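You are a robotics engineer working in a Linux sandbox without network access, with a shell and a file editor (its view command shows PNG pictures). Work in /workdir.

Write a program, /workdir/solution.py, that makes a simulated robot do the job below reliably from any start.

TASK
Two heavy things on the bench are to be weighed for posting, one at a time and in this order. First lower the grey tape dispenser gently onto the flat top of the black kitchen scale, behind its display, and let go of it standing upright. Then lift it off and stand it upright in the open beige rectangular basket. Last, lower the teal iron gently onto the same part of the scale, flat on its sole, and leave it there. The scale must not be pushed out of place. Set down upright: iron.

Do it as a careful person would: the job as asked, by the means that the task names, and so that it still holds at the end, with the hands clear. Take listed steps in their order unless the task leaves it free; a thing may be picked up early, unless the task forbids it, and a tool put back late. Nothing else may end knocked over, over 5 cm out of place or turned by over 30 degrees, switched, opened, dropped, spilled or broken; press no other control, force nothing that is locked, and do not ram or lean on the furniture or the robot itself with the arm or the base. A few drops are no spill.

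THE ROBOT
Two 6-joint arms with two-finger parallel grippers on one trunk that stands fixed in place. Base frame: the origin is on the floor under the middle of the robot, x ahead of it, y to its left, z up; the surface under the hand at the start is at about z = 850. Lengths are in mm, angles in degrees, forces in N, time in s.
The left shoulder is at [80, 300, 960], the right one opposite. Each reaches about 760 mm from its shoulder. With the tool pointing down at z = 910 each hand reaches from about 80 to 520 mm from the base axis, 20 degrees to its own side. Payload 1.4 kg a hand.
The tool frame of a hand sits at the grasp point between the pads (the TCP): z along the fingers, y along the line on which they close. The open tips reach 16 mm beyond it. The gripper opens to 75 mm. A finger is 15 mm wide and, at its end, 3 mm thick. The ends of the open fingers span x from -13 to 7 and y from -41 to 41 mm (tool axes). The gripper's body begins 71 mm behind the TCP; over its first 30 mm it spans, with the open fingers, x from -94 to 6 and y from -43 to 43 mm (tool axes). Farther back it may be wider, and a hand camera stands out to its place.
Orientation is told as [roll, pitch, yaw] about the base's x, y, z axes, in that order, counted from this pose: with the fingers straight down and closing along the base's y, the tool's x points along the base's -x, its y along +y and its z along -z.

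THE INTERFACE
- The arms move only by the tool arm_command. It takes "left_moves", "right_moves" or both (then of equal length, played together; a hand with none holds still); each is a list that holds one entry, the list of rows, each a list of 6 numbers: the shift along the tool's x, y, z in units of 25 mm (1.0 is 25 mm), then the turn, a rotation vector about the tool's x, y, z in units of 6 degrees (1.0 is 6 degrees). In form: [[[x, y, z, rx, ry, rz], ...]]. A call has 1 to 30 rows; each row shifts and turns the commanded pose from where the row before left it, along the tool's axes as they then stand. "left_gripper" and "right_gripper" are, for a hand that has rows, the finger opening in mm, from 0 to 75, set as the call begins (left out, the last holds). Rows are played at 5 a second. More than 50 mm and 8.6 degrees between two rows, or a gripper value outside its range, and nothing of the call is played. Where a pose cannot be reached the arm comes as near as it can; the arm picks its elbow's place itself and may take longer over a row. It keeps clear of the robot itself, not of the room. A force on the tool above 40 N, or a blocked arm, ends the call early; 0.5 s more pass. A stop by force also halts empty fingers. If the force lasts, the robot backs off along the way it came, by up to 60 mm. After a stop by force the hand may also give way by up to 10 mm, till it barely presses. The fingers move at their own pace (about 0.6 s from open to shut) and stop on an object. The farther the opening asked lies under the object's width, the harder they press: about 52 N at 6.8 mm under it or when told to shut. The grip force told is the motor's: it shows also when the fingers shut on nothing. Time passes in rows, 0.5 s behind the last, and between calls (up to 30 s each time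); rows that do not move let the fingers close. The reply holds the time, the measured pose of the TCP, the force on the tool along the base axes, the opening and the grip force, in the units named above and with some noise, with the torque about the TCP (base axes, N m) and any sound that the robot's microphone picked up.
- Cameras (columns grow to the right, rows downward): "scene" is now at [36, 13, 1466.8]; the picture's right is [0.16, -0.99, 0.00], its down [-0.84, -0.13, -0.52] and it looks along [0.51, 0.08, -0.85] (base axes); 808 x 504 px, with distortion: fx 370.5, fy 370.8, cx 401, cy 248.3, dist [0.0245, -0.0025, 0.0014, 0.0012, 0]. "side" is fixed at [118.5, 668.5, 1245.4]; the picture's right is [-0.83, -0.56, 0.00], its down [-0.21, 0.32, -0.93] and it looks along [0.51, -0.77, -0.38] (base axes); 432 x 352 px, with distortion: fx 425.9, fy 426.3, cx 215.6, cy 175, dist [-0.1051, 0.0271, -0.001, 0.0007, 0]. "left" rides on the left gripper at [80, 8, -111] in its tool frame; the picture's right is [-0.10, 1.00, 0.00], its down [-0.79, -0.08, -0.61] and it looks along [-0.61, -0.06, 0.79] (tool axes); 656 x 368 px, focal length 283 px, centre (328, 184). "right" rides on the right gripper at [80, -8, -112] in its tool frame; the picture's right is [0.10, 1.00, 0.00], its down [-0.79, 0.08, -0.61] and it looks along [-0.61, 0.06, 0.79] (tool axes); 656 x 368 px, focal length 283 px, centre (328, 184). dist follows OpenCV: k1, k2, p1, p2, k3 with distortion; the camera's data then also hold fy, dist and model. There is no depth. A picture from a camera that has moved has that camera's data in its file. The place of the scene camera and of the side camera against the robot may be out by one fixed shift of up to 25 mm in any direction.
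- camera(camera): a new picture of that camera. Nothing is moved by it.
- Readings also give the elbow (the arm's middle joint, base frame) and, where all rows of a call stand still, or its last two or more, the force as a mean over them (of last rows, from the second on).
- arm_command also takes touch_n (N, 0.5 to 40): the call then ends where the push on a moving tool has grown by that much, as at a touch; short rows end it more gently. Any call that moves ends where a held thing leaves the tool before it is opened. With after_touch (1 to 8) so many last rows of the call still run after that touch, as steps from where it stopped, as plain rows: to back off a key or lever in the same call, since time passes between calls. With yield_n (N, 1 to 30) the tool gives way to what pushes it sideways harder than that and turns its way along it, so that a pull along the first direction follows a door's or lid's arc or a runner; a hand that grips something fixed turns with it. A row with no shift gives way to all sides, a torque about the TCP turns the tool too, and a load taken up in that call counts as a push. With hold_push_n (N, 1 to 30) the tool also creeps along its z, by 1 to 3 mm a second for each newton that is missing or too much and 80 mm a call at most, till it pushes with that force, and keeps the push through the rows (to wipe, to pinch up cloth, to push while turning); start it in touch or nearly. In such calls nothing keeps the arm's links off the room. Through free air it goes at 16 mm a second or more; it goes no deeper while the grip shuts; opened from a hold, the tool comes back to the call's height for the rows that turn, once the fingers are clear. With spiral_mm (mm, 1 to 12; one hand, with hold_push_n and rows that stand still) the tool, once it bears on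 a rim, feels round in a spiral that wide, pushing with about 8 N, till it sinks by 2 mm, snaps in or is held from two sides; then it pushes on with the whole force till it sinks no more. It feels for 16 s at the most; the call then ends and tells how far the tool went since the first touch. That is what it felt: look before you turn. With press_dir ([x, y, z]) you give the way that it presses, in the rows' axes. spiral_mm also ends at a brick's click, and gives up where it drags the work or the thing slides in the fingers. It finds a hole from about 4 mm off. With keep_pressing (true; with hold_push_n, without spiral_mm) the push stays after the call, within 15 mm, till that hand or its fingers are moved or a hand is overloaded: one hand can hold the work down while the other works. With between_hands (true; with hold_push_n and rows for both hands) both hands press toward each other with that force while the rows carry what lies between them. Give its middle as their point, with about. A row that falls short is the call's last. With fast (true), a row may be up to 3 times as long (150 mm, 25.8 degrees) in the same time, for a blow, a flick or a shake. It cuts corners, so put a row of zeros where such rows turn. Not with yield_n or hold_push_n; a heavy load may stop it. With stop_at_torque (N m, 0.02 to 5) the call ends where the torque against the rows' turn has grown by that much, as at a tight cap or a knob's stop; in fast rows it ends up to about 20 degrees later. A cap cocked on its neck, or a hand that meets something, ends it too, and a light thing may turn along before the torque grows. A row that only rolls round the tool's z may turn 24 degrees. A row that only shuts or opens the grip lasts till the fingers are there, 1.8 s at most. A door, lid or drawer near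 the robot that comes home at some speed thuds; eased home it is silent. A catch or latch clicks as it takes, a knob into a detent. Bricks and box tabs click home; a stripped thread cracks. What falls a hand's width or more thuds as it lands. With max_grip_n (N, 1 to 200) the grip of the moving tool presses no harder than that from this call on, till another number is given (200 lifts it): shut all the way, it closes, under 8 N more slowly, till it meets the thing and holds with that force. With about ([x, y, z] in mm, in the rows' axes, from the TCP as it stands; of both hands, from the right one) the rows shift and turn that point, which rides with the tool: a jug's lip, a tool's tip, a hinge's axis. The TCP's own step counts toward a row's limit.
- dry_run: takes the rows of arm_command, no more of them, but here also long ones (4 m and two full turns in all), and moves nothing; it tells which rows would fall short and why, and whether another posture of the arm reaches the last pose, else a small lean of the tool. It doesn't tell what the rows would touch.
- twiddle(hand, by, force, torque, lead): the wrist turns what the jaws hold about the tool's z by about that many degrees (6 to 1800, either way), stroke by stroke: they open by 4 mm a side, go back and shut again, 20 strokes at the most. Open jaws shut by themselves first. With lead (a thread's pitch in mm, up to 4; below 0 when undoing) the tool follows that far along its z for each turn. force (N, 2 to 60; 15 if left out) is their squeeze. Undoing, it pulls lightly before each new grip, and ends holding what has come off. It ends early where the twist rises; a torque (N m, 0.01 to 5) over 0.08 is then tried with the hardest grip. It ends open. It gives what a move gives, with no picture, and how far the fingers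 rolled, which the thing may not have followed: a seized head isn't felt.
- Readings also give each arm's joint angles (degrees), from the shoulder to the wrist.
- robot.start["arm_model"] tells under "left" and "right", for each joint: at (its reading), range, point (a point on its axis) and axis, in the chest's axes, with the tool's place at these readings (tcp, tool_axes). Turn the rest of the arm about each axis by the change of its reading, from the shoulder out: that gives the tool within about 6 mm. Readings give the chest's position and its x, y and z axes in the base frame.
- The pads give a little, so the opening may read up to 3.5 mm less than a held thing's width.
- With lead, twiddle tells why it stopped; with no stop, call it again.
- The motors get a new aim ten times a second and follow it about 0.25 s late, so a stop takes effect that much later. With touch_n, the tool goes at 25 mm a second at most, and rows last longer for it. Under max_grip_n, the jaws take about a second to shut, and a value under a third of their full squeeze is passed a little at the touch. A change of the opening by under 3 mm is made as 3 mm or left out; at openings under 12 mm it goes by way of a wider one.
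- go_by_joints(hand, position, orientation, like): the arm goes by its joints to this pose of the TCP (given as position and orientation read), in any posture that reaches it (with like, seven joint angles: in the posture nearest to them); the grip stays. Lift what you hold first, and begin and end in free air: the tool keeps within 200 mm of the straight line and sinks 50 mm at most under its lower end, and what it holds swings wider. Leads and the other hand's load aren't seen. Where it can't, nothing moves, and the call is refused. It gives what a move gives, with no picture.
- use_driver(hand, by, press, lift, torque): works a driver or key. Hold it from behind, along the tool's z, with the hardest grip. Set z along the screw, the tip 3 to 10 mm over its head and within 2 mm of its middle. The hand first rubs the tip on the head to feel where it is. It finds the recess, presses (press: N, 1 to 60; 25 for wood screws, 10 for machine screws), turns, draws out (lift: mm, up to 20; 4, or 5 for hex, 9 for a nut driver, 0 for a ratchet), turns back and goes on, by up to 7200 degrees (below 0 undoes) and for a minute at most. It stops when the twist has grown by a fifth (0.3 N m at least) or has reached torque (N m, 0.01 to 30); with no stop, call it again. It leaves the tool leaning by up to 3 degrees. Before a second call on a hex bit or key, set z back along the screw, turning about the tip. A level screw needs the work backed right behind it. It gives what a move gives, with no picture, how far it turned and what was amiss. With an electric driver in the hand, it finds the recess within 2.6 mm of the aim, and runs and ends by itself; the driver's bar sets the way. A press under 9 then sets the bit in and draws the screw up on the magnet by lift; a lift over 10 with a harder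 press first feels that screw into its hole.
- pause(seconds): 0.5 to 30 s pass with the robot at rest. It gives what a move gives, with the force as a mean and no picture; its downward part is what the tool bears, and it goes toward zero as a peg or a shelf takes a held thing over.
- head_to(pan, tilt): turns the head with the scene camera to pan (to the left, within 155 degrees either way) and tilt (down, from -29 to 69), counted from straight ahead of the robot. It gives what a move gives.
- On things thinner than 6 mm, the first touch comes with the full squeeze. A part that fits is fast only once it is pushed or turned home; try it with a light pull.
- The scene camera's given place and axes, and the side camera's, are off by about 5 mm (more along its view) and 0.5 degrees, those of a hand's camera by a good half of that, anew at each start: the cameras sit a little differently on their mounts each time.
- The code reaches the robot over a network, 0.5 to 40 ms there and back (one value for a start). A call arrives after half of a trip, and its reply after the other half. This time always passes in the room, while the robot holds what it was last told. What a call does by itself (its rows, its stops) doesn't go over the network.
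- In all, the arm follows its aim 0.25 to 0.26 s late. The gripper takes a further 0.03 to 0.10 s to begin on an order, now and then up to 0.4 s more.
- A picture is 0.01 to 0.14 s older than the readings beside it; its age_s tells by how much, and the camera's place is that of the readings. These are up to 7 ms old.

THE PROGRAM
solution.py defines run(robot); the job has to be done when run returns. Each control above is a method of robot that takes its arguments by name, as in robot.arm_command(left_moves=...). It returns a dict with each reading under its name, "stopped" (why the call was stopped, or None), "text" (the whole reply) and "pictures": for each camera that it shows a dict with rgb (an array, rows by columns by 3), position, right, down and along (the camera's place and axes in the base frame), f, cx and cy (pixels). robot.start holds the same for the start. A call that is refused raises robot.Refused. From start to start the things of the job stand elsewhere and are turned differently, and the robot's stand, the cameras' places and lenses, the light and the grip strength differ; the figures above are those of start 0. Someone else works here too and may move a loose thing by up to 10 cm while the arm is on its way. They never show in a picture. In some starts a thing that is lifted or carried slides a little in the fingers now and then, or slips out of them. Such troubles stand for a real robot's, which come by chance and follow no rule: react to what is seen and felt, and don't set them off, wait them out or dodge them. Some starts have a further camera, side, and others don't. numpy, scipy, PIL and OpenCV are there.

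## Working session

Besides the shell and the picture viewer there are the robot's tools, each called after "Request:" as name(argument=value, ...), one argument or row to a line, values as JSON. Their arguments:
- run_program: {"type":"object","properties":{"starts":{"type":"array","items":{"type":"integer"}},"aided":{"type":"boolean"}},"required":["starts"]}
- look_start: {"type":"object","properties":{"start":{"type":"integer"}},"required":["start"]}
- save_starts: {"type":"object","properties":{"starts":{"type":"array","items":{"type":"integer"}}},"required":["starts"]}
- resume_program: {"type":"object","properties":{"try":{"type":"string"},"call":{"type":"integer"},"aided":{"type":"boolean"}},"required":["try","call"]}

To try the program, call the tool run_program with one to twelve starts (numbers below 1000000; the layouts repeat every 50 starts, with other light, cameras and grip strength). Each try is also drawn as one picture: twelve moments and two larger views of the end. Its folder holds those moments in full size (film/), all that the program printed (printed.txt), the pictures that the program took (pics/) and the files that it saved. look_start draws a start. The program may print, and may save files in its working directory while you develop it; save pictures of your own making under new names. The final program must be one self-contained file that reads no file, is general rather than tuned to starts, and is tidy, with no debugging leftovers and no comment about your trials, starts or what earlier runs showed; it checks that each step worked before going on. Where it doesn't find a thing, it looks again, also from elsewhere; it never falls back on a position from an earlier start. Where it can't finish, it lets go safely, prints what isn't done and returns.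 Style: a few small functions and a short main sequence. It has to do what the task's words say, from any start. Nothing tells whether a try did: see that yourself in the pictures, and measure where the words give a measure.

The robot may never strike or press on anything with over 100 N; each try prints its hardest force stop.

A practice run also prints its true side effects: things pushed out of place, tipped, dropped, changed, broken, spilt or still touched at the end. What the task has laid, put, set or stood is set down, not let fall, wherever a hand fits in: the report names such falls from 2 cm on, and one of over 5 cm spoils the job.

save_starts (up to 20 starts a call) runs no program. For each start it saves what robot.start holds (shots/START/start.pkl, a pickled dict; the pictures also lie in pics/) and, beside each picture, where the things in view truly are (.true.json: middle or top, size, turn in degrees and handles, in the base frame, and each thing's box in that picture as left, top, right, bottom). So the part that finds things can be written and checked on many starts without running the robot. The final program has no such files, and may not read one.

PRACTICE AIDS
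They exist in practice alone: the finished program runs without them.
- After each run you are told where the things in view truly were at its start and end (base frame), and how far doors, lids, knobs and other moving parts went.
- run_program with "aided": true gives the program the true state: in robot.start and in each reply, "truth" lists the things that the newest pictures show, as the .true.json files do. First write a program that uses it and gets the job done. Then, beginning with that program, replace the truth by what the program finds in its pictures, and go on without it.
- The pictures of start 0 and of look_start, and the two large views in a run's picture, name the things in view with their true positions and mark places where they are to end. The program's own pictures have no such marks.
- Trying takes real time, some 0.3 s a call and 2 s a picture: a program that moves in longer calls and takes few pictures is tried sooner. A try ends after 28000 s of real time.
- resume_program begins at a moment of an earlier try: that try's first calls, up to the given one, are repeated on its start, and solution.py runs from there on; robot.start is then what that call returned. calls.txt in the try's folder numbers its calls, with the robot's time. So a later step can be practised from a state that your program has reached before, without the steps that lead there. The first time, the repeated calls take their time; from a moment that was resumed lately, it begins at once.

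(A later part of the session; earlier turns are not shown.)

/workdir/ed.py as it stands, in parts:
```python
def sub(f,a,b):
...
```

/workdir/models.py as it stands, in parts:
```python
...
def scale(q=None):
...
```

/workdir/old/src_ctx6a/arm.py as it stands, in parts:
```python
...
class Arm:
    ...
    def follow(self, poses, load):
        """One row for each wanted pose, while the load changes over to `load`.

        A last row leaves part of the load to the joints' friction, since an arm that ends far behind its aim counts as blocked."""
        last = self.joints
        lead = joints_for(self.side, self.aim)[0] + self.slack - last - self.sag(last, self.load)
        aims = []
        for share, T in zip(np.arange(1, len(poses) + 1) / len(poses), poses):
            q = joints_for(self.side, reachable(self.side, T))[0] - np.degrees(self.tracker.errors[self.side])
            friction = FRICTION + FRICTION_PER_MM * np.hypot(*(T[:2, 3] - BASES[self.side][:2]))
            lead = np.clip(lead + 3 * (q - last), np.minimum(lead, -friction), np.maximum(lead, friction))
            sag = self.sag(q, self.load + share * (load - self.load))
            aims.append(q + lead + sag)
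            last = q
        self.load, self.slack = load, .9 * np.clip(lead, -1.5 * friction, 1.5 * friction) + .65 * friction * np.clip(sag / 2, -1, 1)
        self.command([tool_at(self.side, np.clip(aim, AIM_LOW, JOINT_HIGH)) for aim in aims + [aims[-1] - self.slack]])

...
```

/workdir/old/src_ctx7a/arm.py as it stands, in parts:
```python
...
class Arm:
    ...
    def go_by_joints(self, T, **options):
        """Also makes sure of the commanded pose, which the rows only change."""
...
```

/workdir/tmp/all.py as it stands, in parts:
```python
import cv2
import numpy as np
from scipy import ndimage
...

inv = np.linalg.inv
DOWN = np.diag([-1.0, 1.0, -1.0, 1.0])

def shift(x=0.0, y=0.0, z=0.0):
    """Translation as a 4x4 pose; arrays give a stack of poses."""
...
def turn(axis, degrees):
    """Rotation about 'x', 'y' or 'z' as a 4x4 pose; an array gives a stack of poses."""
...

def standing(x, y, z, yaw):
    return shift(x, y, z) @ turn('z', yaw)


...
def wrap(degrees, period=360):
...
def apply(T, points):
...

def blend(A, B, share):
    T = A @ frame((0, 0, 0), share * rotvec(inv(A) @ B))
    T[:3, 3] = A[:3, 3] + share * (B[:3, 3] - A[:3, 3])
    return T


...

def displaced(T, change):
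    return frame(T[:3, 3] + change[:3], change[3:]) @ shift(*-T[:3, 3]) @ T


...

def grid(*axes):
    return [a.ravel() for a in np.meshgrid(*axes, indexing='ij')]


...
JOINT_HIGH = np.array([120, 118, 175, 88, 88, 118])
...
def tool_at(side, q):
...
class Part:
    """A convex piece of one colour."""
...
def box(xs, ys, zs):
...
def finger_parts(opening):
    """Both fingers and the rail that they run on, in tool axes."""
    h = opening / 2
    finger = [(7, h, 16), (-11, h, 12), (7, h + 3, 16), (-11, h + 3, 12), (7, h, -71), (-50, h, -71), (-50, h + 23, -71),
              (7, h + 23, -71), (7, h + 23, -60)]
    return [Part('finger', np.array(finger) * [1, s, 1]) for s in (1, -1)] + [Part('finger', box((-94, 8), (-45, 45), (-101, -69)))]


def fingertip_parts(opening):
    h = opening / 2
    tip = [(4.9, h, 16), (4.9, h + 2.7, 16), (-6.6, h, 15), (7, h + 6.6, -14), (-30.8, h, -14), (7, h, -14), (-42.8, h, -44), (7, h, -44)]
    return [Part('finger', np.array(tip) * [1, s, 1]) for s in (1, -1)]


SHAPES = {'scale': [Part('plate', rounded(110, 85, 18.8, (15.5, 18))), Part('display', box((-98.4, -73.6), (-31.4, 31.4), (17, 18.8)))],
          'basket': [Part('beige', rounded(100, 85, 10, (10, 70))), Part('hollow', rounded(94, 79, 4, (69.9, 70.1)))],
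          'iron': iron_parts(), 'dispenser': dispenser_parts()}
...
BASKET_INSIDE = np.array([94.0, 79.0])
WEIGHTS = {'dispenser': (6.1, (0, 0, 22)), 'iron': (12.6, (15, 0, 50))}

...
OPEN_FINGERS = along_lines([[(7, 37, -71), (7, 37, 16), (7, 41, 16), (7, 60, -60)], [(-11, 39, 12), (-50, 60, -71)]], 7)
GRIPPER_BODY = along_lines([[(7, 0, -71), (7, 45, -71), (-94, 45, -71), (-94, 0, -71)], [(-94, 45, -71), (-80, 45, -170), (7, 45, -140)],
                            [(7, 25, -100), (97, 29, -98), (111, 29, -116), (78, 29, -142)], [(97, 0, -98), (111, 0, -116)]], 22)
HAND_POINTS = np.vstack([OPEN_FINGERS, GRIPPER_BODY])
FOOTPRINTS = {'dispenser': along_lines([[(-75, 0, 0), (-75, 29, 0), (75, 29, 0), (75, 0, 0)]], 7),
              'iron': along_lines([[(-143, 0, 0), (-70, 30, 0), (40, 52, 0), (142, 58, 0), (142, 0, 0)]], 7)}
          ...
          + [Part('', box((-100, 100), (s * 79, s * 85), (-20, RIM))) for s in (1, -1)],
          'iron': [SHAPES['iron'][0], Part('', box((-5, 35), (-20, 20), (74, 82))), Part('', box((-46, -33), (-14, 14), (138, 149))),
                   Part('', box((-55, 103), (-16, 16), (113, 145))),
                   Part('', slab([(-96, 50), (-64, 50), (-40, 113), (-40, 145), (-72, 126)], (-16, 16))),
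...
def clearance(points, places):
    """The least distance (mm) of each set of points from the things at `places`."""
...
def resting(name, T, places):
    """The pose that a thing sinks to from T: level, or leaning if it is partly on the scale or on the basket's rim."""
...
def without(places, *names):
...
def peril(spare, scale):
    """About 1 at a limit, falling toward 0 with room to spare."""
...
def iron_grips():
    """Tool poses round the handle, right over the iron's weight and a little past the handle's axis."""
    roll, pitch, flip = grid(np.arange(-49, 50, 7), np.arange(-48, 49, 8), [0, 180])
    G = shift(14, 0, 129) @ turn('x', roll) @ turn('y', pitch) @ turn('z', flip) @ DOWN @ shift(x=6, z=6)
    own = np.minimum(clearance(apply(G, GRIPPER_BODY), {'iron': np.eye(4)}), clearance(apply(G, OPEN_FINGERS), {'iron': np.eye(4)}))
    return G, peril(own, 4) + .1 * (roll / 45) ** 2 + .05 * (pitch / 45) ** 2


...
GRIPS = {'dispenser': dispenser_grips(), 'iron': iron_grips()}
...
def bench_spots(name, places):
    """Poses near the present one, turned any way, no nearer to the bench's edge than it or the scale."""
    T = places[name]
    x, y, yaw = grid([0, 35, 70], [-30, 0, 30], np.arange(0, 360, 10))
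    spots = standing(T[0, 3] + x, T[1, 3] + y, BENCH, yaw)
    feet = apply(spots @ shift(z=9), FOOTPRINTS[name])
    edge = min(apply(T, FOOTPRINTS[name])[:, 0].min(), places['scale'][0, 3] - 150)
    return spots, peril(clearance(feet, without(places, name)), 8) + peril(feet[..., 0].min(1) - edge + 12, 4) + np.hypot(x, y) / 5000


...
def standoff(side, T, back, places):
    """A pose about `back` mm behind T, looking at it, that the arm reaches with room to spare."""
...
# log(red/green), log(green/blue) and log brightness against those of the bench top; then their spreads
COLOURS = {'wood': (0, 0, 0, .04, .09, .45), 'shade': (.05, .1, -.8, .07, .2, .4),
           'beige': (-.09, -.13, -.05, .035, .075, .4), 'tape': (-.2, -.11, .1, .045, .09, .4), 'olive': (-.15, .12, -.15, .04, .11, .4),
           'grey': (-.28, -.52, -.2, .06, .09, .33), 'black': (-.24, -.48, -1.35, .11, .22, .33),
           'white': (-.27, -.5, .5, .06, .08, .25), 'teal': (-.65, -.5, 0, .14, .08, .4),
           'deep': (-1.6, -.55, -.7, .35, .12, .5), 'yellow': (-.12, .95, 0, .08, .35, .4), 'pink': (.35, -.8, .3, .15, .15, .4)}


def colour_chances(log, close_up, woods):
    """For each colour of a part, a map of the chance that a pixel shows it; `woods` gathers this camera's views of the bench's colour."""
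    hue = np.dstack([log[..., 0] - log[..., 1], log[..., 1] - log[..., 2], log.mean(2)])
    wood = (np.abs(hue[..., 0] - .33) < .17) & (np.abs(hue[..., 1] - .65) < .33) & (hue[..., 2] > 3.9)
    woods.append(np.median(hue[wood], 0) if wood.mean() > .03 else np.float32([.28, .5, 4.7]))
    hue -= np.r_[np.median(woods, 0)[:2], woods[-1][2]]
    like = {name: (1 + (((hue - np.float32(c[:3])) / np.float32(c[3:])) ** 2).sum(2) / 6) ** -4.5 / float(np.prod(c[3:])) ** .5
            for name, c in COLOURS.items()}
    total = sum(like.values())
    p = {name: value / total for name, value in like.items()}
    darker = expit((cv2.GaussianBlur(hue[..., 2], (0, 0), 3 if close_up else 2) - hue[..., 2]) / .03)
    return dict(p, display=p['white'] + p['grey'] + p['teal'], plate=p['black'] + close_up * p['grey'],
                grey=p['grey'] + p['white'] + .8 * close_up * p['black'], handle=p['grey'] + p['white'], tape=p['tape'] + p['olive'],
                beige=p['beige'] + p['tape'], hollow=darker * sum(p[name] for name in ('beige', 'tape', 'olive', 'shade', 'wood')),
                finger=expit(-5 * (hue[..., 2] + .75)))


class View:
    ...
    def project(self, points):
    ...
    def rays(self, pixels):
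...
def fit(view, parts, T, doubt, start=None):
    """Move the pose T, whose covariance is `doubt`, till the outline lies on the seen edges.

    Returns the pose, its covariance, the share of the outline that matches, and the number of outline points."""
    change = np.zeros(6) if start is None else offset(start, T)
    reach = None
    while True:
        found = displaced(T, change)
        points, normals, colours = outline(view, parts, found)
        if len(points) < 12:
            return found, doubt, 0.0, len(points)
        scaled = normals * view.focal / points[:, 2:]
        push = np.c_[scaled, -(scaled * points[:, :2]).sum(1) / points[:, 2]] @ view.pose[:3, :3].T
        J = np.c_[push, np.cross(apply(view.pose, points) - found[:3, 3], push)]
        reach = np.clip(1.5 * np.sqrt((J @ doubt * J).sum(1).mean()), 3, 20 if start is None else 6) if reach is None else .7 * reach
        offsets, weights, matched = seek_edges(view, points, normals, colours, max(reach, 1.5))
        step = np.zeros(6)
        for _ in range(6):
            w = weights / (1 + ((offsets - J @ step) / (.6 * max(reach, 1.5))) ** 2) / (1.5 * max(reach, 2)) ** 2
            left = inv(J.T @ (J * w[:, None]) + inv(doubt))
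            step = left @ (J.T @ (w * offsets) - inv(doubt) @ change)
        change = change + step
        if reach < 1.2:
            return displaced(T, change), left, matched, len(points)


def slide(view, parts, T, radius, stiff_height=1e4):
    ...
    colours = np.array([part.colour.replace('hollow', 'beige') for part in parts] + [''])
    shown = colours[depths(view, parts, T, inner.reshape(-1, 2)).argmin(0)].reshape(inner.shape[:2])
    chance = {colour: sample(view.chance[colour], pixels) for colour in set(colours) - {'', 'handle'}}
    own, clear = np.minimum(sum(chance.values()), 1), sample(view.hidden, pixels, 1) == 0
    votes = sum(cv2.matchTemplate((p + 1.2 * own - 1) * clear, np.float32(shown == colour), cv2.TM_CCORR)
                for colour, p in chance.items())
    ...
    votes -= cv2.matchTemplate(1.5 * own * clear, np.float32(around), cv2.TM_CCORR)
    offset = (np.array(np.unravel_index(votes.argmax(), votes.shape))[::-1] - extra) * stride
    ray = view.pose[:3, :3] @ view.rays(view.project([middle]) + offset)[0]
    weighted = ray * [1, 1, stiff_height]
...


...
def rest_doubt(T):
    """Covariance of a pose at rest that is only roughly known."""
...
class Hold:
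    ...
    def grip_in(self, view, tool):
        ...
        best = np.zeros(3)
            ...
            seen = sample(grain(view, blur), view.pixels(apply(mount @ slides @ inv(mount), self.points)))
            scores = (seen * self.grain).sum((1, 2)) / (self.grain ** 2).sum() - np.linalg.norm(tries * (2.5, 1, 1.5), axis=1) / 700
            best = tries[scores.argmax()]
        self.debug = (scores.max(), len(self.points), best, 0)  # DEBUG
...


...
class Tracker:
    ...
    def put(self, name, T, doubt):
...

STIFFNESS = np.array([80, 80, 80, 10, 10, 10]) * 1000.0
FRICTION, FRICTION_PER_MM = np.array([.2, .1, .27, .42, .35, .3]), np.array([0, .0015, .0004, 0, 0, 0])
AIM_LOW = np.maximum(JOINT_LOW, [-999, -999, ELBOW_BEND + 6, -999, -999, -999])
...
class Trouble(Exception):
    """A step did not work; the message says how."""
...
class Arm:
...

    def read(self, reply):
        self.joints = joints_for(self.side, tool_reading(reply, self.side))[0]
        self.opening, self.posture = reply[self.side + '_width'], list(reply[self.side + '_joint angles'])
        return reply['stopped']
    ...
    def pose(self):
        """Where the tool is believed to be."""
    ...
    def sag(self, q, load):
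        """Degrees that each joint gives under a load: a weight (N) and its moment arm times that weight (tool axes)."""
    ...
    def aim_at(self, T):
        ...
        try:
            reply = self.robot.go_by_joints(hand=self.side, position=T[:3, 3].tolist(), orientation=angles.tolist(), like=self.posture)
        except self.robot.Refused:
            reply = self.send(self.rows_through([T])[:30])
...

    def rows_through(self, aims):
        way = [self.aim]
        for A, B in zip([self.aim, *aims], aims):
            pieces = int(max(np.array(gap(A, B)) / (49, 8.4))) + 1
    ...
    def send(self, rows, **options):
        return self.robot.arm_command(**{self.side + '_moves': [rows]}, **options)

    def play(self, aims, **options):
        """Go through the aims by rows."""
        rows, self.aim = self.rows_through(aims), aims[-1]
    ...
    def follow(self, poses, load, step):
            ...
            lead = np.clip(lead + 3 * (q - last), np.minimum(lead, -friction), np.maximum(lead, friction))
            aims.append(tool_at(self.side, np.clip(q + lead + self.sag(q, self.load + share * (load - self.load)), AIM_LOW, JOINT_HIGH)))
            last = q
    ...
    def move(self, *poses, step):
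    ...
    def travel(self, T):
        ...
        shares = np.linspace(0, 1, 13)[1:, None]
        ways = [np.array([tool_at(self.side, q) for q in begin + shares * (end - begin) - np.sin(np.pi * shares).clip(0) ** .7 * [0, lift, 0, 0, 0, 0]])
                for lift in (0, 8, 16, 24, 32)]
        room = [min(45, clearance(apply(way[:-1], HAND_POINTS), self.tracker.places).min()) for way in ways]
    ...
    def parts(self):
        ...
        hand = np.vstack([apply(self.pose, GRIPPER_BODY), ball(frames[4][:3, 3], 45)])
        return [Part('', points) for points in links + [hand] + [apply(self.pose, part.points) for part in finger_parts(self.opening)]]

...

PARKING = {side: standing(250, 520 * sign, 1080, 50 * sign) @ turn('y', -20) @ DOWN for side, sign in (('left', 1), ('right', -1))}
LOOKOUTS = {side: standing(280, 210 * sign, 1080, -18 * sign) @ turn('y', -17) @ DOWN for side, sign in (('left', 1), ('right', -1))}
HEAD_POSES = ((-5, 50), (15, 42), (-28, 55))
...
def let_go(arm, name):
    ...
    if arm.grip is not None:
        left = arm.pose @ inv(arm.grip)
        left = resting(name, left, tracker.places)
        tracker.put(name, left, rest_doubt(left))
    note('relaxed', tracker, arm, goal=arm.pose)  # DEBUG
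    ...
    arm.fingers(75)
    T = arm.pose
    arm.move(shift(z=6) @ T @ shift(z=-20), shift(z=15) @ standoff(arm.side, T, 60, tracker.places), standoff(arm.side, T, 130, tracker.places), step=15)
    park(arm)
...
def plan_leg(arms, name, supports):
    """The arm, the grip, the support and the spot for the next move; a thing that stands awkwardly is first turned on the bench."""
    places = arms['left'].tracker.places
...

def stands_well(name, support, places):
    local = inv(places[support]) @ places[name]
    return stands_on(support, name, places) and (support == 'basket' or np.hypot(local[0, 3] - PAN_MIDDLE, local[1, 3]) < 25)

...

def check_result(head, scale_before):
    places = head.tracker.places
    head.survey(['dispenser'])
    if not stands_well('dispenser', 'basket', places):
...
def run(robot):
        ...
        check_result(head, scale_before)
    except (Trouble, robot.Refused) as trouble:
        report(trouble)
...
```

```bash
cd /workdir && cp -r src old/src_ctx9b && python - <<'E'
from ed import sub
sub('geo.py','import cv2\n','''"""Weigh the tape dispenser and then the iron on the kitchen scale.

The things are found by fitting models of their shapes to the pictures. A Kalman filter keeps their poses, and the errors of the
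cameras and the joints. Each move is planned from these poses, and is checked by a new look before the next one begins.
Poses are 4x4 matrices; lengths are in mm and angles in degrees unless noted.
"""
import cv2
''')
sub('geo.py','''inv = np.linalg.inv
''','''# ---------------------------------------------------------------- poses

inv = np.linalg.inv
''')
sub('geo.py','''def standing(x, y, z, yaw):
''','''def standing(x, y, z, yaw):
    """An upright pose."""
''')
sub('geo.py','''def blend(A, B, share):
''','''def blend(A, B, share):
    """The pose that share of the way from A to B."""
''')
sub('geo.py','''def displaced(T, change):
''','''def displaced(T, change):
    """The pose T after a shift (mm) and a turn (rad) about its own place."""
''')
sub('geo.py','''def grid(*axes):
''','''def grid(*axes):
    """All combinations of the values, as one flat array for each axis."""
''')
sub('shapes.py','''    return [Part('finger', np.array(finger) * [1, s, 1]) for s in (1, -1)] + [Part('finger', box((-94, 8), (-45, 45), (-101, -69)))]''',
'''    rail = Part('finger', box((-94, 8), (-45, 45), (-101, -69)))
    return [Part('finger', np.array(finger) * [1, s, 1]) for s in (1, -1)] + [rail]''')
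sub('shapes.py','''    tip = [(4.9, h, 16), (4.9, h + 2.7, 16), (-6.6, h, 15), (7, h + 6.6, -14), (-30.8, h, -14), (7, h, -14), (-42.8, h, -44), (7, h, -44)]''',
'''    tip = [(4.9, h, 16), (4.9, h + 2.7, 16), (-6.6, h, 15), (7, h + 6.6, -14), (-30.8, h, -14), (7, h, -14),
           (-42.8, h, -44), (7, h, -44)]''')
sub('shapes.py','''(15.5, 18))), Part('display',''','''(15.5, 18))),
                    Part('display',''')
sub('room.py','''(-94, 0, -71)], [(-94, 45, -71), (-80, 45, -170), (7, 45, -140)],
                            [(7, 25, -100), (97, 29, -98), (111, 29, -116), (78, 29, -142)], [(97, 0, -98), (111, 0, -116)]], 22)''',
'''(-94, 0, -71)],
                            [(-94, 45, -71), (-80, 45, -170), (7, 45, -140)],
                            [(7, 25, -100), (97, 29, -98), (111, 29, -116), (78, 29, -142)],
                            [(97, 0, -98), (111, 0, -116)]], 22)''')
sub('room.py','''(74, 82))), Part('', box((-46, -33), (-14, 14), (138, 149))),
                   Part('', box((-55''','''(74, 82))),
                   Part('', box((-46, -33), (-14, 14), (138, 149))), Part('', box((-55''')
sub('room.py','''WEIGHTS = {'dispenser': (6.1, (0, 0, 22)), 'iron': (12.6, (15, 0, 50))}''','''WEIGHTS = {'dispenser': (6.1, (0, 0, 22)), 'iron': (12.6, (15, 0, 50))}  # newtons, and where they act''')
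sub('plan.py','''    own = np.minimum(clearance(apply(G, GRIPPER_BODY), {'iron': np.eye(4)}), clearance(apply(G, OPEN_FINGERS), {'iron': np.eye(4)}))''',
'''    own = clearance(apply(G, HAND_POINTS), {'iron': np.eye(4)})''')
sub('plan.py','''    return spots, peril(clearance(feet, without(places, name)), 8) + peril(feet[..., 0].min(1) - edge + 12, 4) + np.hypot(x, y) / 5000''',
'''    risk = peril(clearance(feet, without(places, name)), 8) + peril(feet[..., 0].min(1) - edge + 12, 4)
    return spots, risk + np.hypot(x, y) / 5000''')
sub('see.py','''COLOURS = {'wood': (0, 0, 0, .04, .09, .45), 'shade': (.05, .1, -.8, .07, .2, .4),
           'beige': (-.09, -.13, -.05, .035, .075, .4), 'tape': (-.2, -.11, .1, .045, .09, .4), 'olive': (-.15, .12, -.15, .04, .11, .4),
           'grey': (-.28, -.52, -.2, .06, .09, .33), 'black': (-.24, -.48, -1.35, .11, .22, .33),
           'white': (-.27, -.5, .5, .06, .08, .25), 'teal': (-.65, -.5, 0, .14, .08, .4),
           'deep': (-1.6, -.55, -.7, .35, .12, .5), 'yellow': (-.12, .95, 0, .08, .35, .4), 'pink': (.35, -.8, .3, .15, .15, .4)}''',
'''COLOURS = {'wood': (0, 0, 0, .04, .09, .45), 'shade': (.05, .1, -.8, .07, .2, .4),
           'beige': (-.09, -.13, -.05, .035, .075, .4), 'tape': (-.2, -.11, .1, .045, .09, .4),
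           'olive': (-.15, .12, -.15, .04, .11, .4), 'grey': (-.28, -.52, -.2, .06, .09, .33),
           'black': (-.24, -.48, -1.35, .11, .22, .33), 'white': (-.27, -.5, .5, .06, .08, .25),
           'teal': (-.65, -.5, 0, .14, .08, .4), 'deep': (-1.6, -.55, -.7, .35, .12, .5),
           'yellow': (-.12, .95, 0, .08, .35, .4), 'pink': (.35, -.8, .3, .15, .15, .4)}''')
sub('see.py','''    """For each colour of a part, a map of the chance that a pixel shows it; `woods` gathers this camera's views of the bench's colour."""''',
'''    """For each colour of a part, a map of the chance that a pixel shows it; `woods` gathers the bench's colour as seen."""''')
sub('see.py','''                grey=p['grey'] + p['white'] + .8 * close_up * p['black'], handle=p['grey'] + p['white'], tape=p['tape'] + p['olive'],
                beige=p['beige'] + p['tape'], hollow=darker * sum(p[name] for name in ('beige', 'tape', 'olive', 'shade', 'wood')),
                finger=expit(-5 * (hue[..., 2] + .75)))''',
'''                grey=p['grey'] + p['white'] + .8 * close_up * p['black'], handle=p['grey'] + p['white'],
                tape=p['tape'] + p['olive'], beige=p['beige'] + p['tape'], finger=expit(-5 * (hue[..., 2] + .75)),
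                hollow=darker * sum(p[name] for name in ('beige', 'tape', 'olive', 'shade', 'wood')))''')
sub('see.py','''        reach = np.clip(1.5 * np.sqrt((J @ doubt * J).sum(1).mean()), 3, 20 if start is None else 6) if reach is None else .7 * reach
''','''        reach = .7 * reach if reach else np.clip(1.5 * np.sqrt((J @ doubt * J).sum(1).mean()), 3, 20 if start is None else 6)
''')
sub('see.py','''            scores = (seen * self.grain).sum((1, 2)) / (self.grain ** 2).sum() - np.linalg.norm(tries * (2.5, 1, 1.5), axis=1) / 700
''','''            likeness = (seen * self.grain).sum((1, 2)) / (self.grain ** 2).sum()
            scores = likeness - np.linalg.norm(tries * (2.5, 1, 1.5), axis=1) / 700
''')
sub('see.py','''    offset = (np.array(np.unravel_index(votes.argmax(), votes.shape))[::-1] - extra) * stride
    ray = view.pose[:3, :3] @ view.rays(view.project([middle]) + offset)[0]''','''    best = (np.array(np.unravel_index(votes.argmax(), votes.shape))[::-1] - extra) * stride
    ray = view.pose[:3, :3] @ view.rays(view.project([middle]) + best)[0]''')
sub('arm.py','''            reply = self.robot.go_by_joints(hand=self.side, position=T[:3, 3].tolist(), orientation=angles.tolist(), like=self.posture)''',
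'''            reply = self.robot.go_by_joints(hand=self.side, position=T[:3, 3].tolist(), orientation=angles.tolist(),
                                            like=self.posture)''')
sub('arm.py','''            aims.append(tool_at(self.side, np.clip(q + lead + self.sag(q, self.load + share * (load - self.load)), AIM_LOW, JOINT_HIGH)))''',
'''            sag = self.sag(q, self.load + share * (load - self.load))
            aims.append(tool_at(self.side, np.clip(q + lead + sag, AIM_LOW, JOINT_HIGH)))''')
sub('arm.py','''        ways = [np.array([tool_at(self.side, q) for q in begin + shares * (end - begin) - np.sin(np.pi * shares).clip(0) ** .7 * [0, lift, 0, 0, 0, 0]])
                for lift in (0, 8, 16, 24, 32)]''','''        straight, arc = begin + shares * (end - begin), np.sin(np.pi * shares).clip(0) ** .7 * [0, -1, 0, 0, 0, 0]
        ways = [np.array([tool_at(self.side, q) for q in straight + height * arc]) for height in (0, 8, 16, 24, 32)]''')
sub('arm.py','''        return [Part('', points) for points in links + [hand] + [apply(self.pose, part.points) for part in finger_parts(self.opening)]]''',
'''        fingers = [apply(self.pose, part.points) for part in finger_parts(self.opening)]
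        return [Part('', points) for points in links + [hand] + fingers]''')
sub('arm.py','''        return self.robot.arm_command(**{self.side + '_moves': [rows]}, **options)''','''        try:
            return self.robot.arm_command(**{self.side + '_moves': [rows]}, **options)
        except self.robot.Refused as refusal:
            raise Trouble(f'a move was refused ({refusal})')''')
sub('arm.py','''    def read(self, reply):
''','''    def read(self, reply):
        """Take in the readings of a reply; returns why its call was stopped, or None."""
''')
sub('arm.py','''    def rows_through(self, aims):
''','''    def rows_through(self, aims):
        """Rows of arm_command that lead from the present aim through these."""
''')
sub('arm.py','''STIFFNESS = np.array([80, 80, 80, 10, 10, 10]) * 1000.0
FRICTION, FRICTION_PER_MM = np.array([.2, .1, .27, .42, .35, .3]), np.array([0, .0015, .0004, 0, 0, 0])''',
'''STIFFNESS = np.array([80, 80, 80, 10, 10, 10]) * 1000.0  # N mm per radian
FRICTION, FRICTION_PER_MM = np.array([.2, .1, .27, .42, .35, .3]), np.array([0, .0015, .0004, 0, 0, 0])  # degrees of lag''')
sub('job.py','''PARKING = {side: standing(250, 520 * sign, 1080, 50 * sign) @ turn('y', -20) @ DOWN for side, sign in (('left', 1), ('right', -1))}
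LOOKOUTS = {side: standing(280, 210 * sign, 1080, -18 * sign) @ turn('y', -17) @ DOWN for side, sign in (('left', 1), ('right', -1))}''',
'''SIGNS = {'left': 1, 'right': -1}
PARKING = {side: standing(250, 520 * sign, 1080, 50 * sign) @ turn('y', -20) @ DOWN for side, sign in SIGNS.items()}
LOOKOUTS = {side: standing(280, 210 * sign, 1080, -18 * sign) @ turn('y', -17) @ DOWN for side, sign in SIGNS.items()}''')
sub('job.py','''        left = arm.pose @ inv(arm.grip)
        left = resting(name, left, tracker.places)
        tracker.put(name, left, rest_doubt(left))''','''        place = resting(name, arm.pose @ inv(arm.grip), tracker.places)
        tracker.put(name, place, rest_doubt(place))''')
sub('job.py','''    T = arm.pose
    arm.move(shift(z=6) @ T @ shift(z=-20), shift(z=15) @ standoff(arm.side, T, 60, tracker.places), standoff(arm.side, T, 130, tracker.places), step=15)''',
'''    near, far = (standoff(arm.side, arm.pose, back, tracker.places) for back in (60, 130))
    arm.move(shift(z=6) @ arm.pose @ shift(z=-20), shift(z=15) @ near, far, step=15)''')
sub('job.py','''    """The arm, the grip, the support and the spot for the next move; a thing that stands awkwardly is first turned on the bench."""''',
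'''    """The arm, grip, support and spot for the next move; a thing that stands awkwardly is first turned on the bench."""''')
sub('job.py','''def stands_well(name, support, places):
''','''def stands_well(name, support, places):
    """Whether a thing stands upright in the basket, or on the middle of the scale's pan."""
''')
sub('job.py','''def check_result(head, scale_before):
''','''def check_result(head, scale_before):
    """Make sure that what was done earlier still holds."""
''')
sub('job.py','''    except (Trouble, robot.Refused) as trouble:''','''    except (Trouble, robot.Refused) as trouble:''')
E
cat > mk.sh <<'E'
cd /workdir/src
cat geo.py shapes.py room.py plan.py see.py track.py arm.py job.py | sed -E 's/^from (geo|shapes|room|plan|see|track|arm) import \*$/\n/' > /workdir/tmp/all.py
if [ "$1" = final ]; then grep -v '# DEBUG$' /workdir/tmp/all.py > /workdir/solution.py; else cat /workdir/tmp/all.py wrap.py $1 > /workdir/solution.py; fi
E
sh mk.sh final; awk 'length>130{print FNR": "length}' solution.py; grep -n -i "debug\|note(\|open(\|pickle\|truth\|print(" solution.py; python -c "
import solution, numpy as np, sys
sys.path.insert(0,'old/src_ctx9b'); import plan
print(np.abs(plan.GRIPS['iron'][1]-solution.GRIPS['iron'][1]).max())"; sed -n '/^# -* the job/,$p' solution.py
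```

```text
1093:    print(f'Trouble: {trouble}.')
1359:            print(f'Not done: {name} to the {supports[0]}.')
0.0
# ---------------------------------------------------------------- the job

SIGNS = {'left': 1, 'right': -1}
PARKING = {side: standing(250, 520 * sign, 1080, 50 * sign) @ turn('y', -20) @ DOWN for side, sign in SIGNS.items()}
LOOKOUTS = {side: standing(280, 210 * sign, 1080, -18 * sign) @ turn('y', -17) @ DOWN for side, sign in SIGNS.items()}
HEAD_POSES = ((-5, 50), (15, 42), (-28, 55))
STEPS = (('dispenser', ['scale', 'basket']), ('dispenser', ['basket']), ('iron', ['scale']))


def report(trouble):
    print(f'Trouble: {trouble}.')


def park(arm):
    """Rise straight out from between the things, and go aside."""
    height = arm.pose[2, 3]
    if height < 1050:
        arm.move(*(lifted(arm.side, arm.pose, z - height, range(0, 41, 5)) for z in (max(height, 1000), 1050)), step=20)
    arm.travel(PARKING[arm.side])
    arm.check(arm.aim_at(PARKING[arm.side]))


def examine(arm, name):
    """Look with the empty hand; the things around the named one show how the hand truly stands."""
    view, tracker = arm.look(), arm.tracker
    tracker.observe_fingers(view, arm.opening)
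    seen = {other: tracker.observe(view, other) for other in without(tracker.places, name)}
    before, score = tracker.places[name], .4
    if name in FOOTPRINTS and not stands_on('basket', name, tracker.places):
        score = tracker.review(view, name, tracker.rivals(name, before))
    moved = gap(tracker.places[name], before)[0] > 20 or score < .3
    matched = tracker.observe(view, name) or (seen.get('basket') if stands_on('basket', name, tracker.places) else score > .5)
    if moved or not matched:
        raise Trouble(f'the {name} is not where it was')


def check_hold(arm, name):
    """Look at how the thing sits in the hand; returns how well each of the other things was seen at its place."""
    if not arm.holding:
        raise Trouble(f'the {name} is not in the hand')
    view, tracker = arm.look(), arm.tracker
    tracker.correct(view)
    arm.hold = arm.hold or Hold(view, SHAPES[name], arm.pose, arm.grip, arm.opening)
    arm.grip = arm.hold.grip_in(view, arm.pose)
    tracker.put(name, arm.pose @ inv(arm.grip), 0)
    seen = {other: tracker.observe(view, other) for other in without(tracker.places, name)}
    tracker.put(name, arm.pose @ inv(arm.grip), 0)
    return seen


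def take(arm, name, grip):
    """Close in on a thing, looking twice, and grip it; returns where it stood."""
    places = arm.tracker.places
    arm.travel(standoff(arm.side, places[name] @ grip, 130, places))
    examine(arm, name)
    arm.move(standoff(arm.side, places[name] @ grip, 60, places), step=20)
    examine(arm, name)
    origin = places[name]
    arm.reach(origin @ grip @ shift(z=-25), origin @ grip, step=10)
    arm.grip, arm.width = inv(origin) @ arm.pose, width_at(name, grip)
    arm.fingers(0)
    check_hold(arm, name)
    return origin


def lift(arm, name, T):
    """Take up the weight of the held thing and raise the tool to T."""
    weight, centre = WEIGHTS[name]
    arm.bear(weight * np.r_[1, apply(inv(arm.grip), [centre])[0]], 4)
    arm.move(T, step=12)
    check_hold(arm, name)


def carry(arm, head, name, support, spot):
    """Lift the held thing, take it over a spot of the support, and make sure that the support is still there."""
    places = arm.tracker.places

    def way():
        return carry_way(arm.side, name, arm.grip, places[name], place_of(support, places) @ spot, without(places, name))
    lift(arm, name, way()[0])
    poses = way()
    if support == 'basket':
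        poses[-1] = basket_entry(arm.side, arm.grip, places[support] @ spot)[0]
    arm.move(*poses, step=25)
    if not check_hold(arm, name).get(support, True) and arm.tracker.observe(head.look(), support) == 0:
        raise Trouble(f'the {support} is not where it was')


def enter_basket(arm, name, spot):
    """Bring the held thing down past the rim; if it comes down on the rim, lift it, look and try again."""
    for margin in (0, 7, 14):
        way = basket_entry(arm.side, arm.grip, arm.tracker.places['basket'] @ spot, margin)
        arm.reach(way[0], step=8)
        arm.move(*way[1:], step=7)
        if arm.pose[2, 3] < way[-1][2, 3] + 8:
            return
        arm.move(way[0], step=8)
        check_hold(arm, name)
    raise Trouble(f'the {name} does not go into the basket')


def lower(arm, T):
    """Lower the tool through the pose T till something stops it, and hand the weight over."""
    for depth in range(6, 120, 8):
        arm.move(shift(z=-depth) @ T, step=4)
        if arm.pose[2, 3] > T[2, 3] - depth + 3:
            break
    arm.bear(NO_LOAD, 10)


def deliver(arm, head, name, support, spot):
    """Stand the held thing on a spot of the support (or of the bench)."""
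    if support == 'basket' and stands_on(support, name, arm.tracker.places):
        lift(arm, name, shift(z=15) @ arm.pose)
    else:
        carry(arm, head, name, support, spot)
        if support == 'basket':
            enter_basket(arm, name, spot)
    T = drawn_in(arm.side, place_of(support, arm.tracker.places) @ spot @ arm.grip)
    arm.reach(shift(z=10) @ T, step=10)
    lower(arm, T)
    if not arm.holding:
        raise Trouble(f'the {name} is not in the hand')


def let_go(arm, name):
    """Open the hand, draw it back and park it."""
    tracker = arm.tracker
    arm.relax()
    if arm.grip is not None:
        place = resting(name, arm.pose @ inv(arm.grip), tracker.places)
        tracker.put(name, place, rest_doubt(place))
    arm.grip = arm.hold = None
    arm.fingers(75)
    near, far = (standoff(arm.side, arm.pose, back, tracker.places) for back in (60, 130))
    arm.move(shift(z=6) @ arm.pose @ shift(z=-20), shift(z=15) @ near, far, step=15)
    park(arm)


def put_back(arm, head, name, support, spot):
    """After a mishap, return the held thing to its old spot, or set it down where it is if that is inside the basket."""
    check_hold(arm, name)
    if in_basket(shift(z=-25) @ arm.tracker.places[name], arm.tracker.places):
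        lower(arm, arm.pose)
    else:
        deliver(arm, head, name, support, spot)


def move_thing(arm, head, name, grip, support, spot):
    """Take a thing to a spot of the support, or back if that fails; returns whether it was the hand that set it down."""
    places = arm.tracker.places
    spot = inv(place_of(support, places)) @ spot
    try:
        origin = take(arm, name, grip)
        source = support_at(origin, places)
        origin = inv(place_of(source, places)) @ origin
        try:
            deliver(arm, head, name, support, spot)
        except Trouble as trouble:
            report(trouble)
            put_back(arm, head, name, source, origin)
    except Trouble as trouble:
        report(trouble)
        if arm.grip is not None and arm.opening > 10:
            lower(arm, arm.pose)
    finally:
        set_down = arm.holding
        let_go(arm, name)
    return set_down


def plan_leg(arms, name, supports):
    """The arm, grip, support and spot for the next move; a thing that stands awkwardly is first turned on the bench."""
    places = arms['left'].tracker.places

    def route(side, *supports):
        return best_route(side, name, places, [(support, *SPOTS[support](name, places)) for support in supports])
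    risk, grip, spot, side = min(((*route(side, *supports), side) for side in arms), key=lambda plan: plan[0])
    arm = arms[side]
    if risk > 1.2 and name == 'dispenser' and not support_at(places[name], places):
        detour = min(((*route(side, None, *supports), side) for side in arms), key=lambda plan: plan[0])
        if detour[0] < risk - .3:
            return arms[detour[3]], detour[1], None, detour[2]
    if supports[0] == 'basket':
        for back in (200, 130):
            arm.travel(standoff(side, shift(z=20) @ spot @ grip, back, places))
            examine(arm, 'basket')
        risk, grip, spot = route(side, *supports)
    return arm, grip, supports[0], spot


def stands_well(name, support, places):
    """Whether a thing stands upright in the basket, or on the middle of the scale's pan."""
    local = inv(places[support]) @ places[name]
    return stands_on(support, name, places) and (support == 'basket' or np.hypot(local[0, 3] - PAN_MIDDLE, local[1, 3]) < 25)


def bring(arms, head, name, supports):
    """Stand a thing on the first of the supports, so that it can go on to the others."""
    for _ in range(10):
        try:
            arm, grip, support, spot = plan_leg(arms, name, supports)
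            set_down = move_thing(arm, head, name, grip, support, spot)
        except Trouble as trouble:
            report(trouble)
            set_down = False
            for arm in arms.values():
                park(arm)
        head.survey(['scale', 'basket', name])
        if set_down and stands_well(name, supports[0], head.tracker.places):
            return
    raise Trouble(f'the {name} could not be stood on the {supports[0]}')


class Head:
    """The scene camera."""

    def __init__(self, robot, tracker, arms):
        self.robot, self.tracker, self.arms = robot, tracker, arms

    def look(self):
        """A picture with the arms masked."""
        view = View(self.robot.camera(camera='scene')['pictures']['scene'])
        view.camera = 'scene'
        self.tracker.correct(view)
        view.hide([part for arm in self.arms.values() for part in arm.parts()], np.eye(4), 5)
        view.robot_mask = view.hidden.copy()
        return view

    def views(self):
        """Pictures of the bench: from the head, turned one way after another, and then from each hand."""
        for pan, tilt in HEAD_POSES:
            self.robot.head_to(pan=pan, tilt=tilt)
            yield self.look()
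        for arm in self.arms.values():
            arm.travel(LOOKOUTS[arm.side])
            view = arm.look()
            park(arm)
            yield view

    def survey(self, names):
        """Find the things anew, looking again for those that are not found."""
        for view in self.views():
            names = [name for name in names if not self.tracker.find(view, name)]
            if not names:
                return
        raise Trouble(f'the {names[0]} was not found')


def check_result(head, scale_before):
    """Make sure that what was done earlier still holds."""
    places = head.tracker.places
    head.survey(['dispenser'])
    if not stands_well('dispenser', 'basket', places):
        raise Trouble('the dispenser does not stand in the basket any more')
    if gap(places['scale'], scale_before)[0] > 30:
        raise Trouble('the scale is out of place')


def run(robot):
    tracker = Tracker()
    arms = {side: Arm(robot, side, tracker) for side in BASES}
    head = Head(robot, tracker, arms)
    steps = list(STEPS)
    try:
        for arm in arms.values():
            park(arm)
        head.survey(['scale', 'basket', 'iron', 'dispenser'])
        scale_before = tracker.places['scale']
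        while steps:
            bring(arms, head, *steps[0])
            steps.pop(0)
        check_result(head, scale_before)
    except (Trouble, robot.Refused) as trouble:
        report(trouble)
        for name, supports in steps:
            print(f'Not done: {name} to the {supports[0]}.')
```

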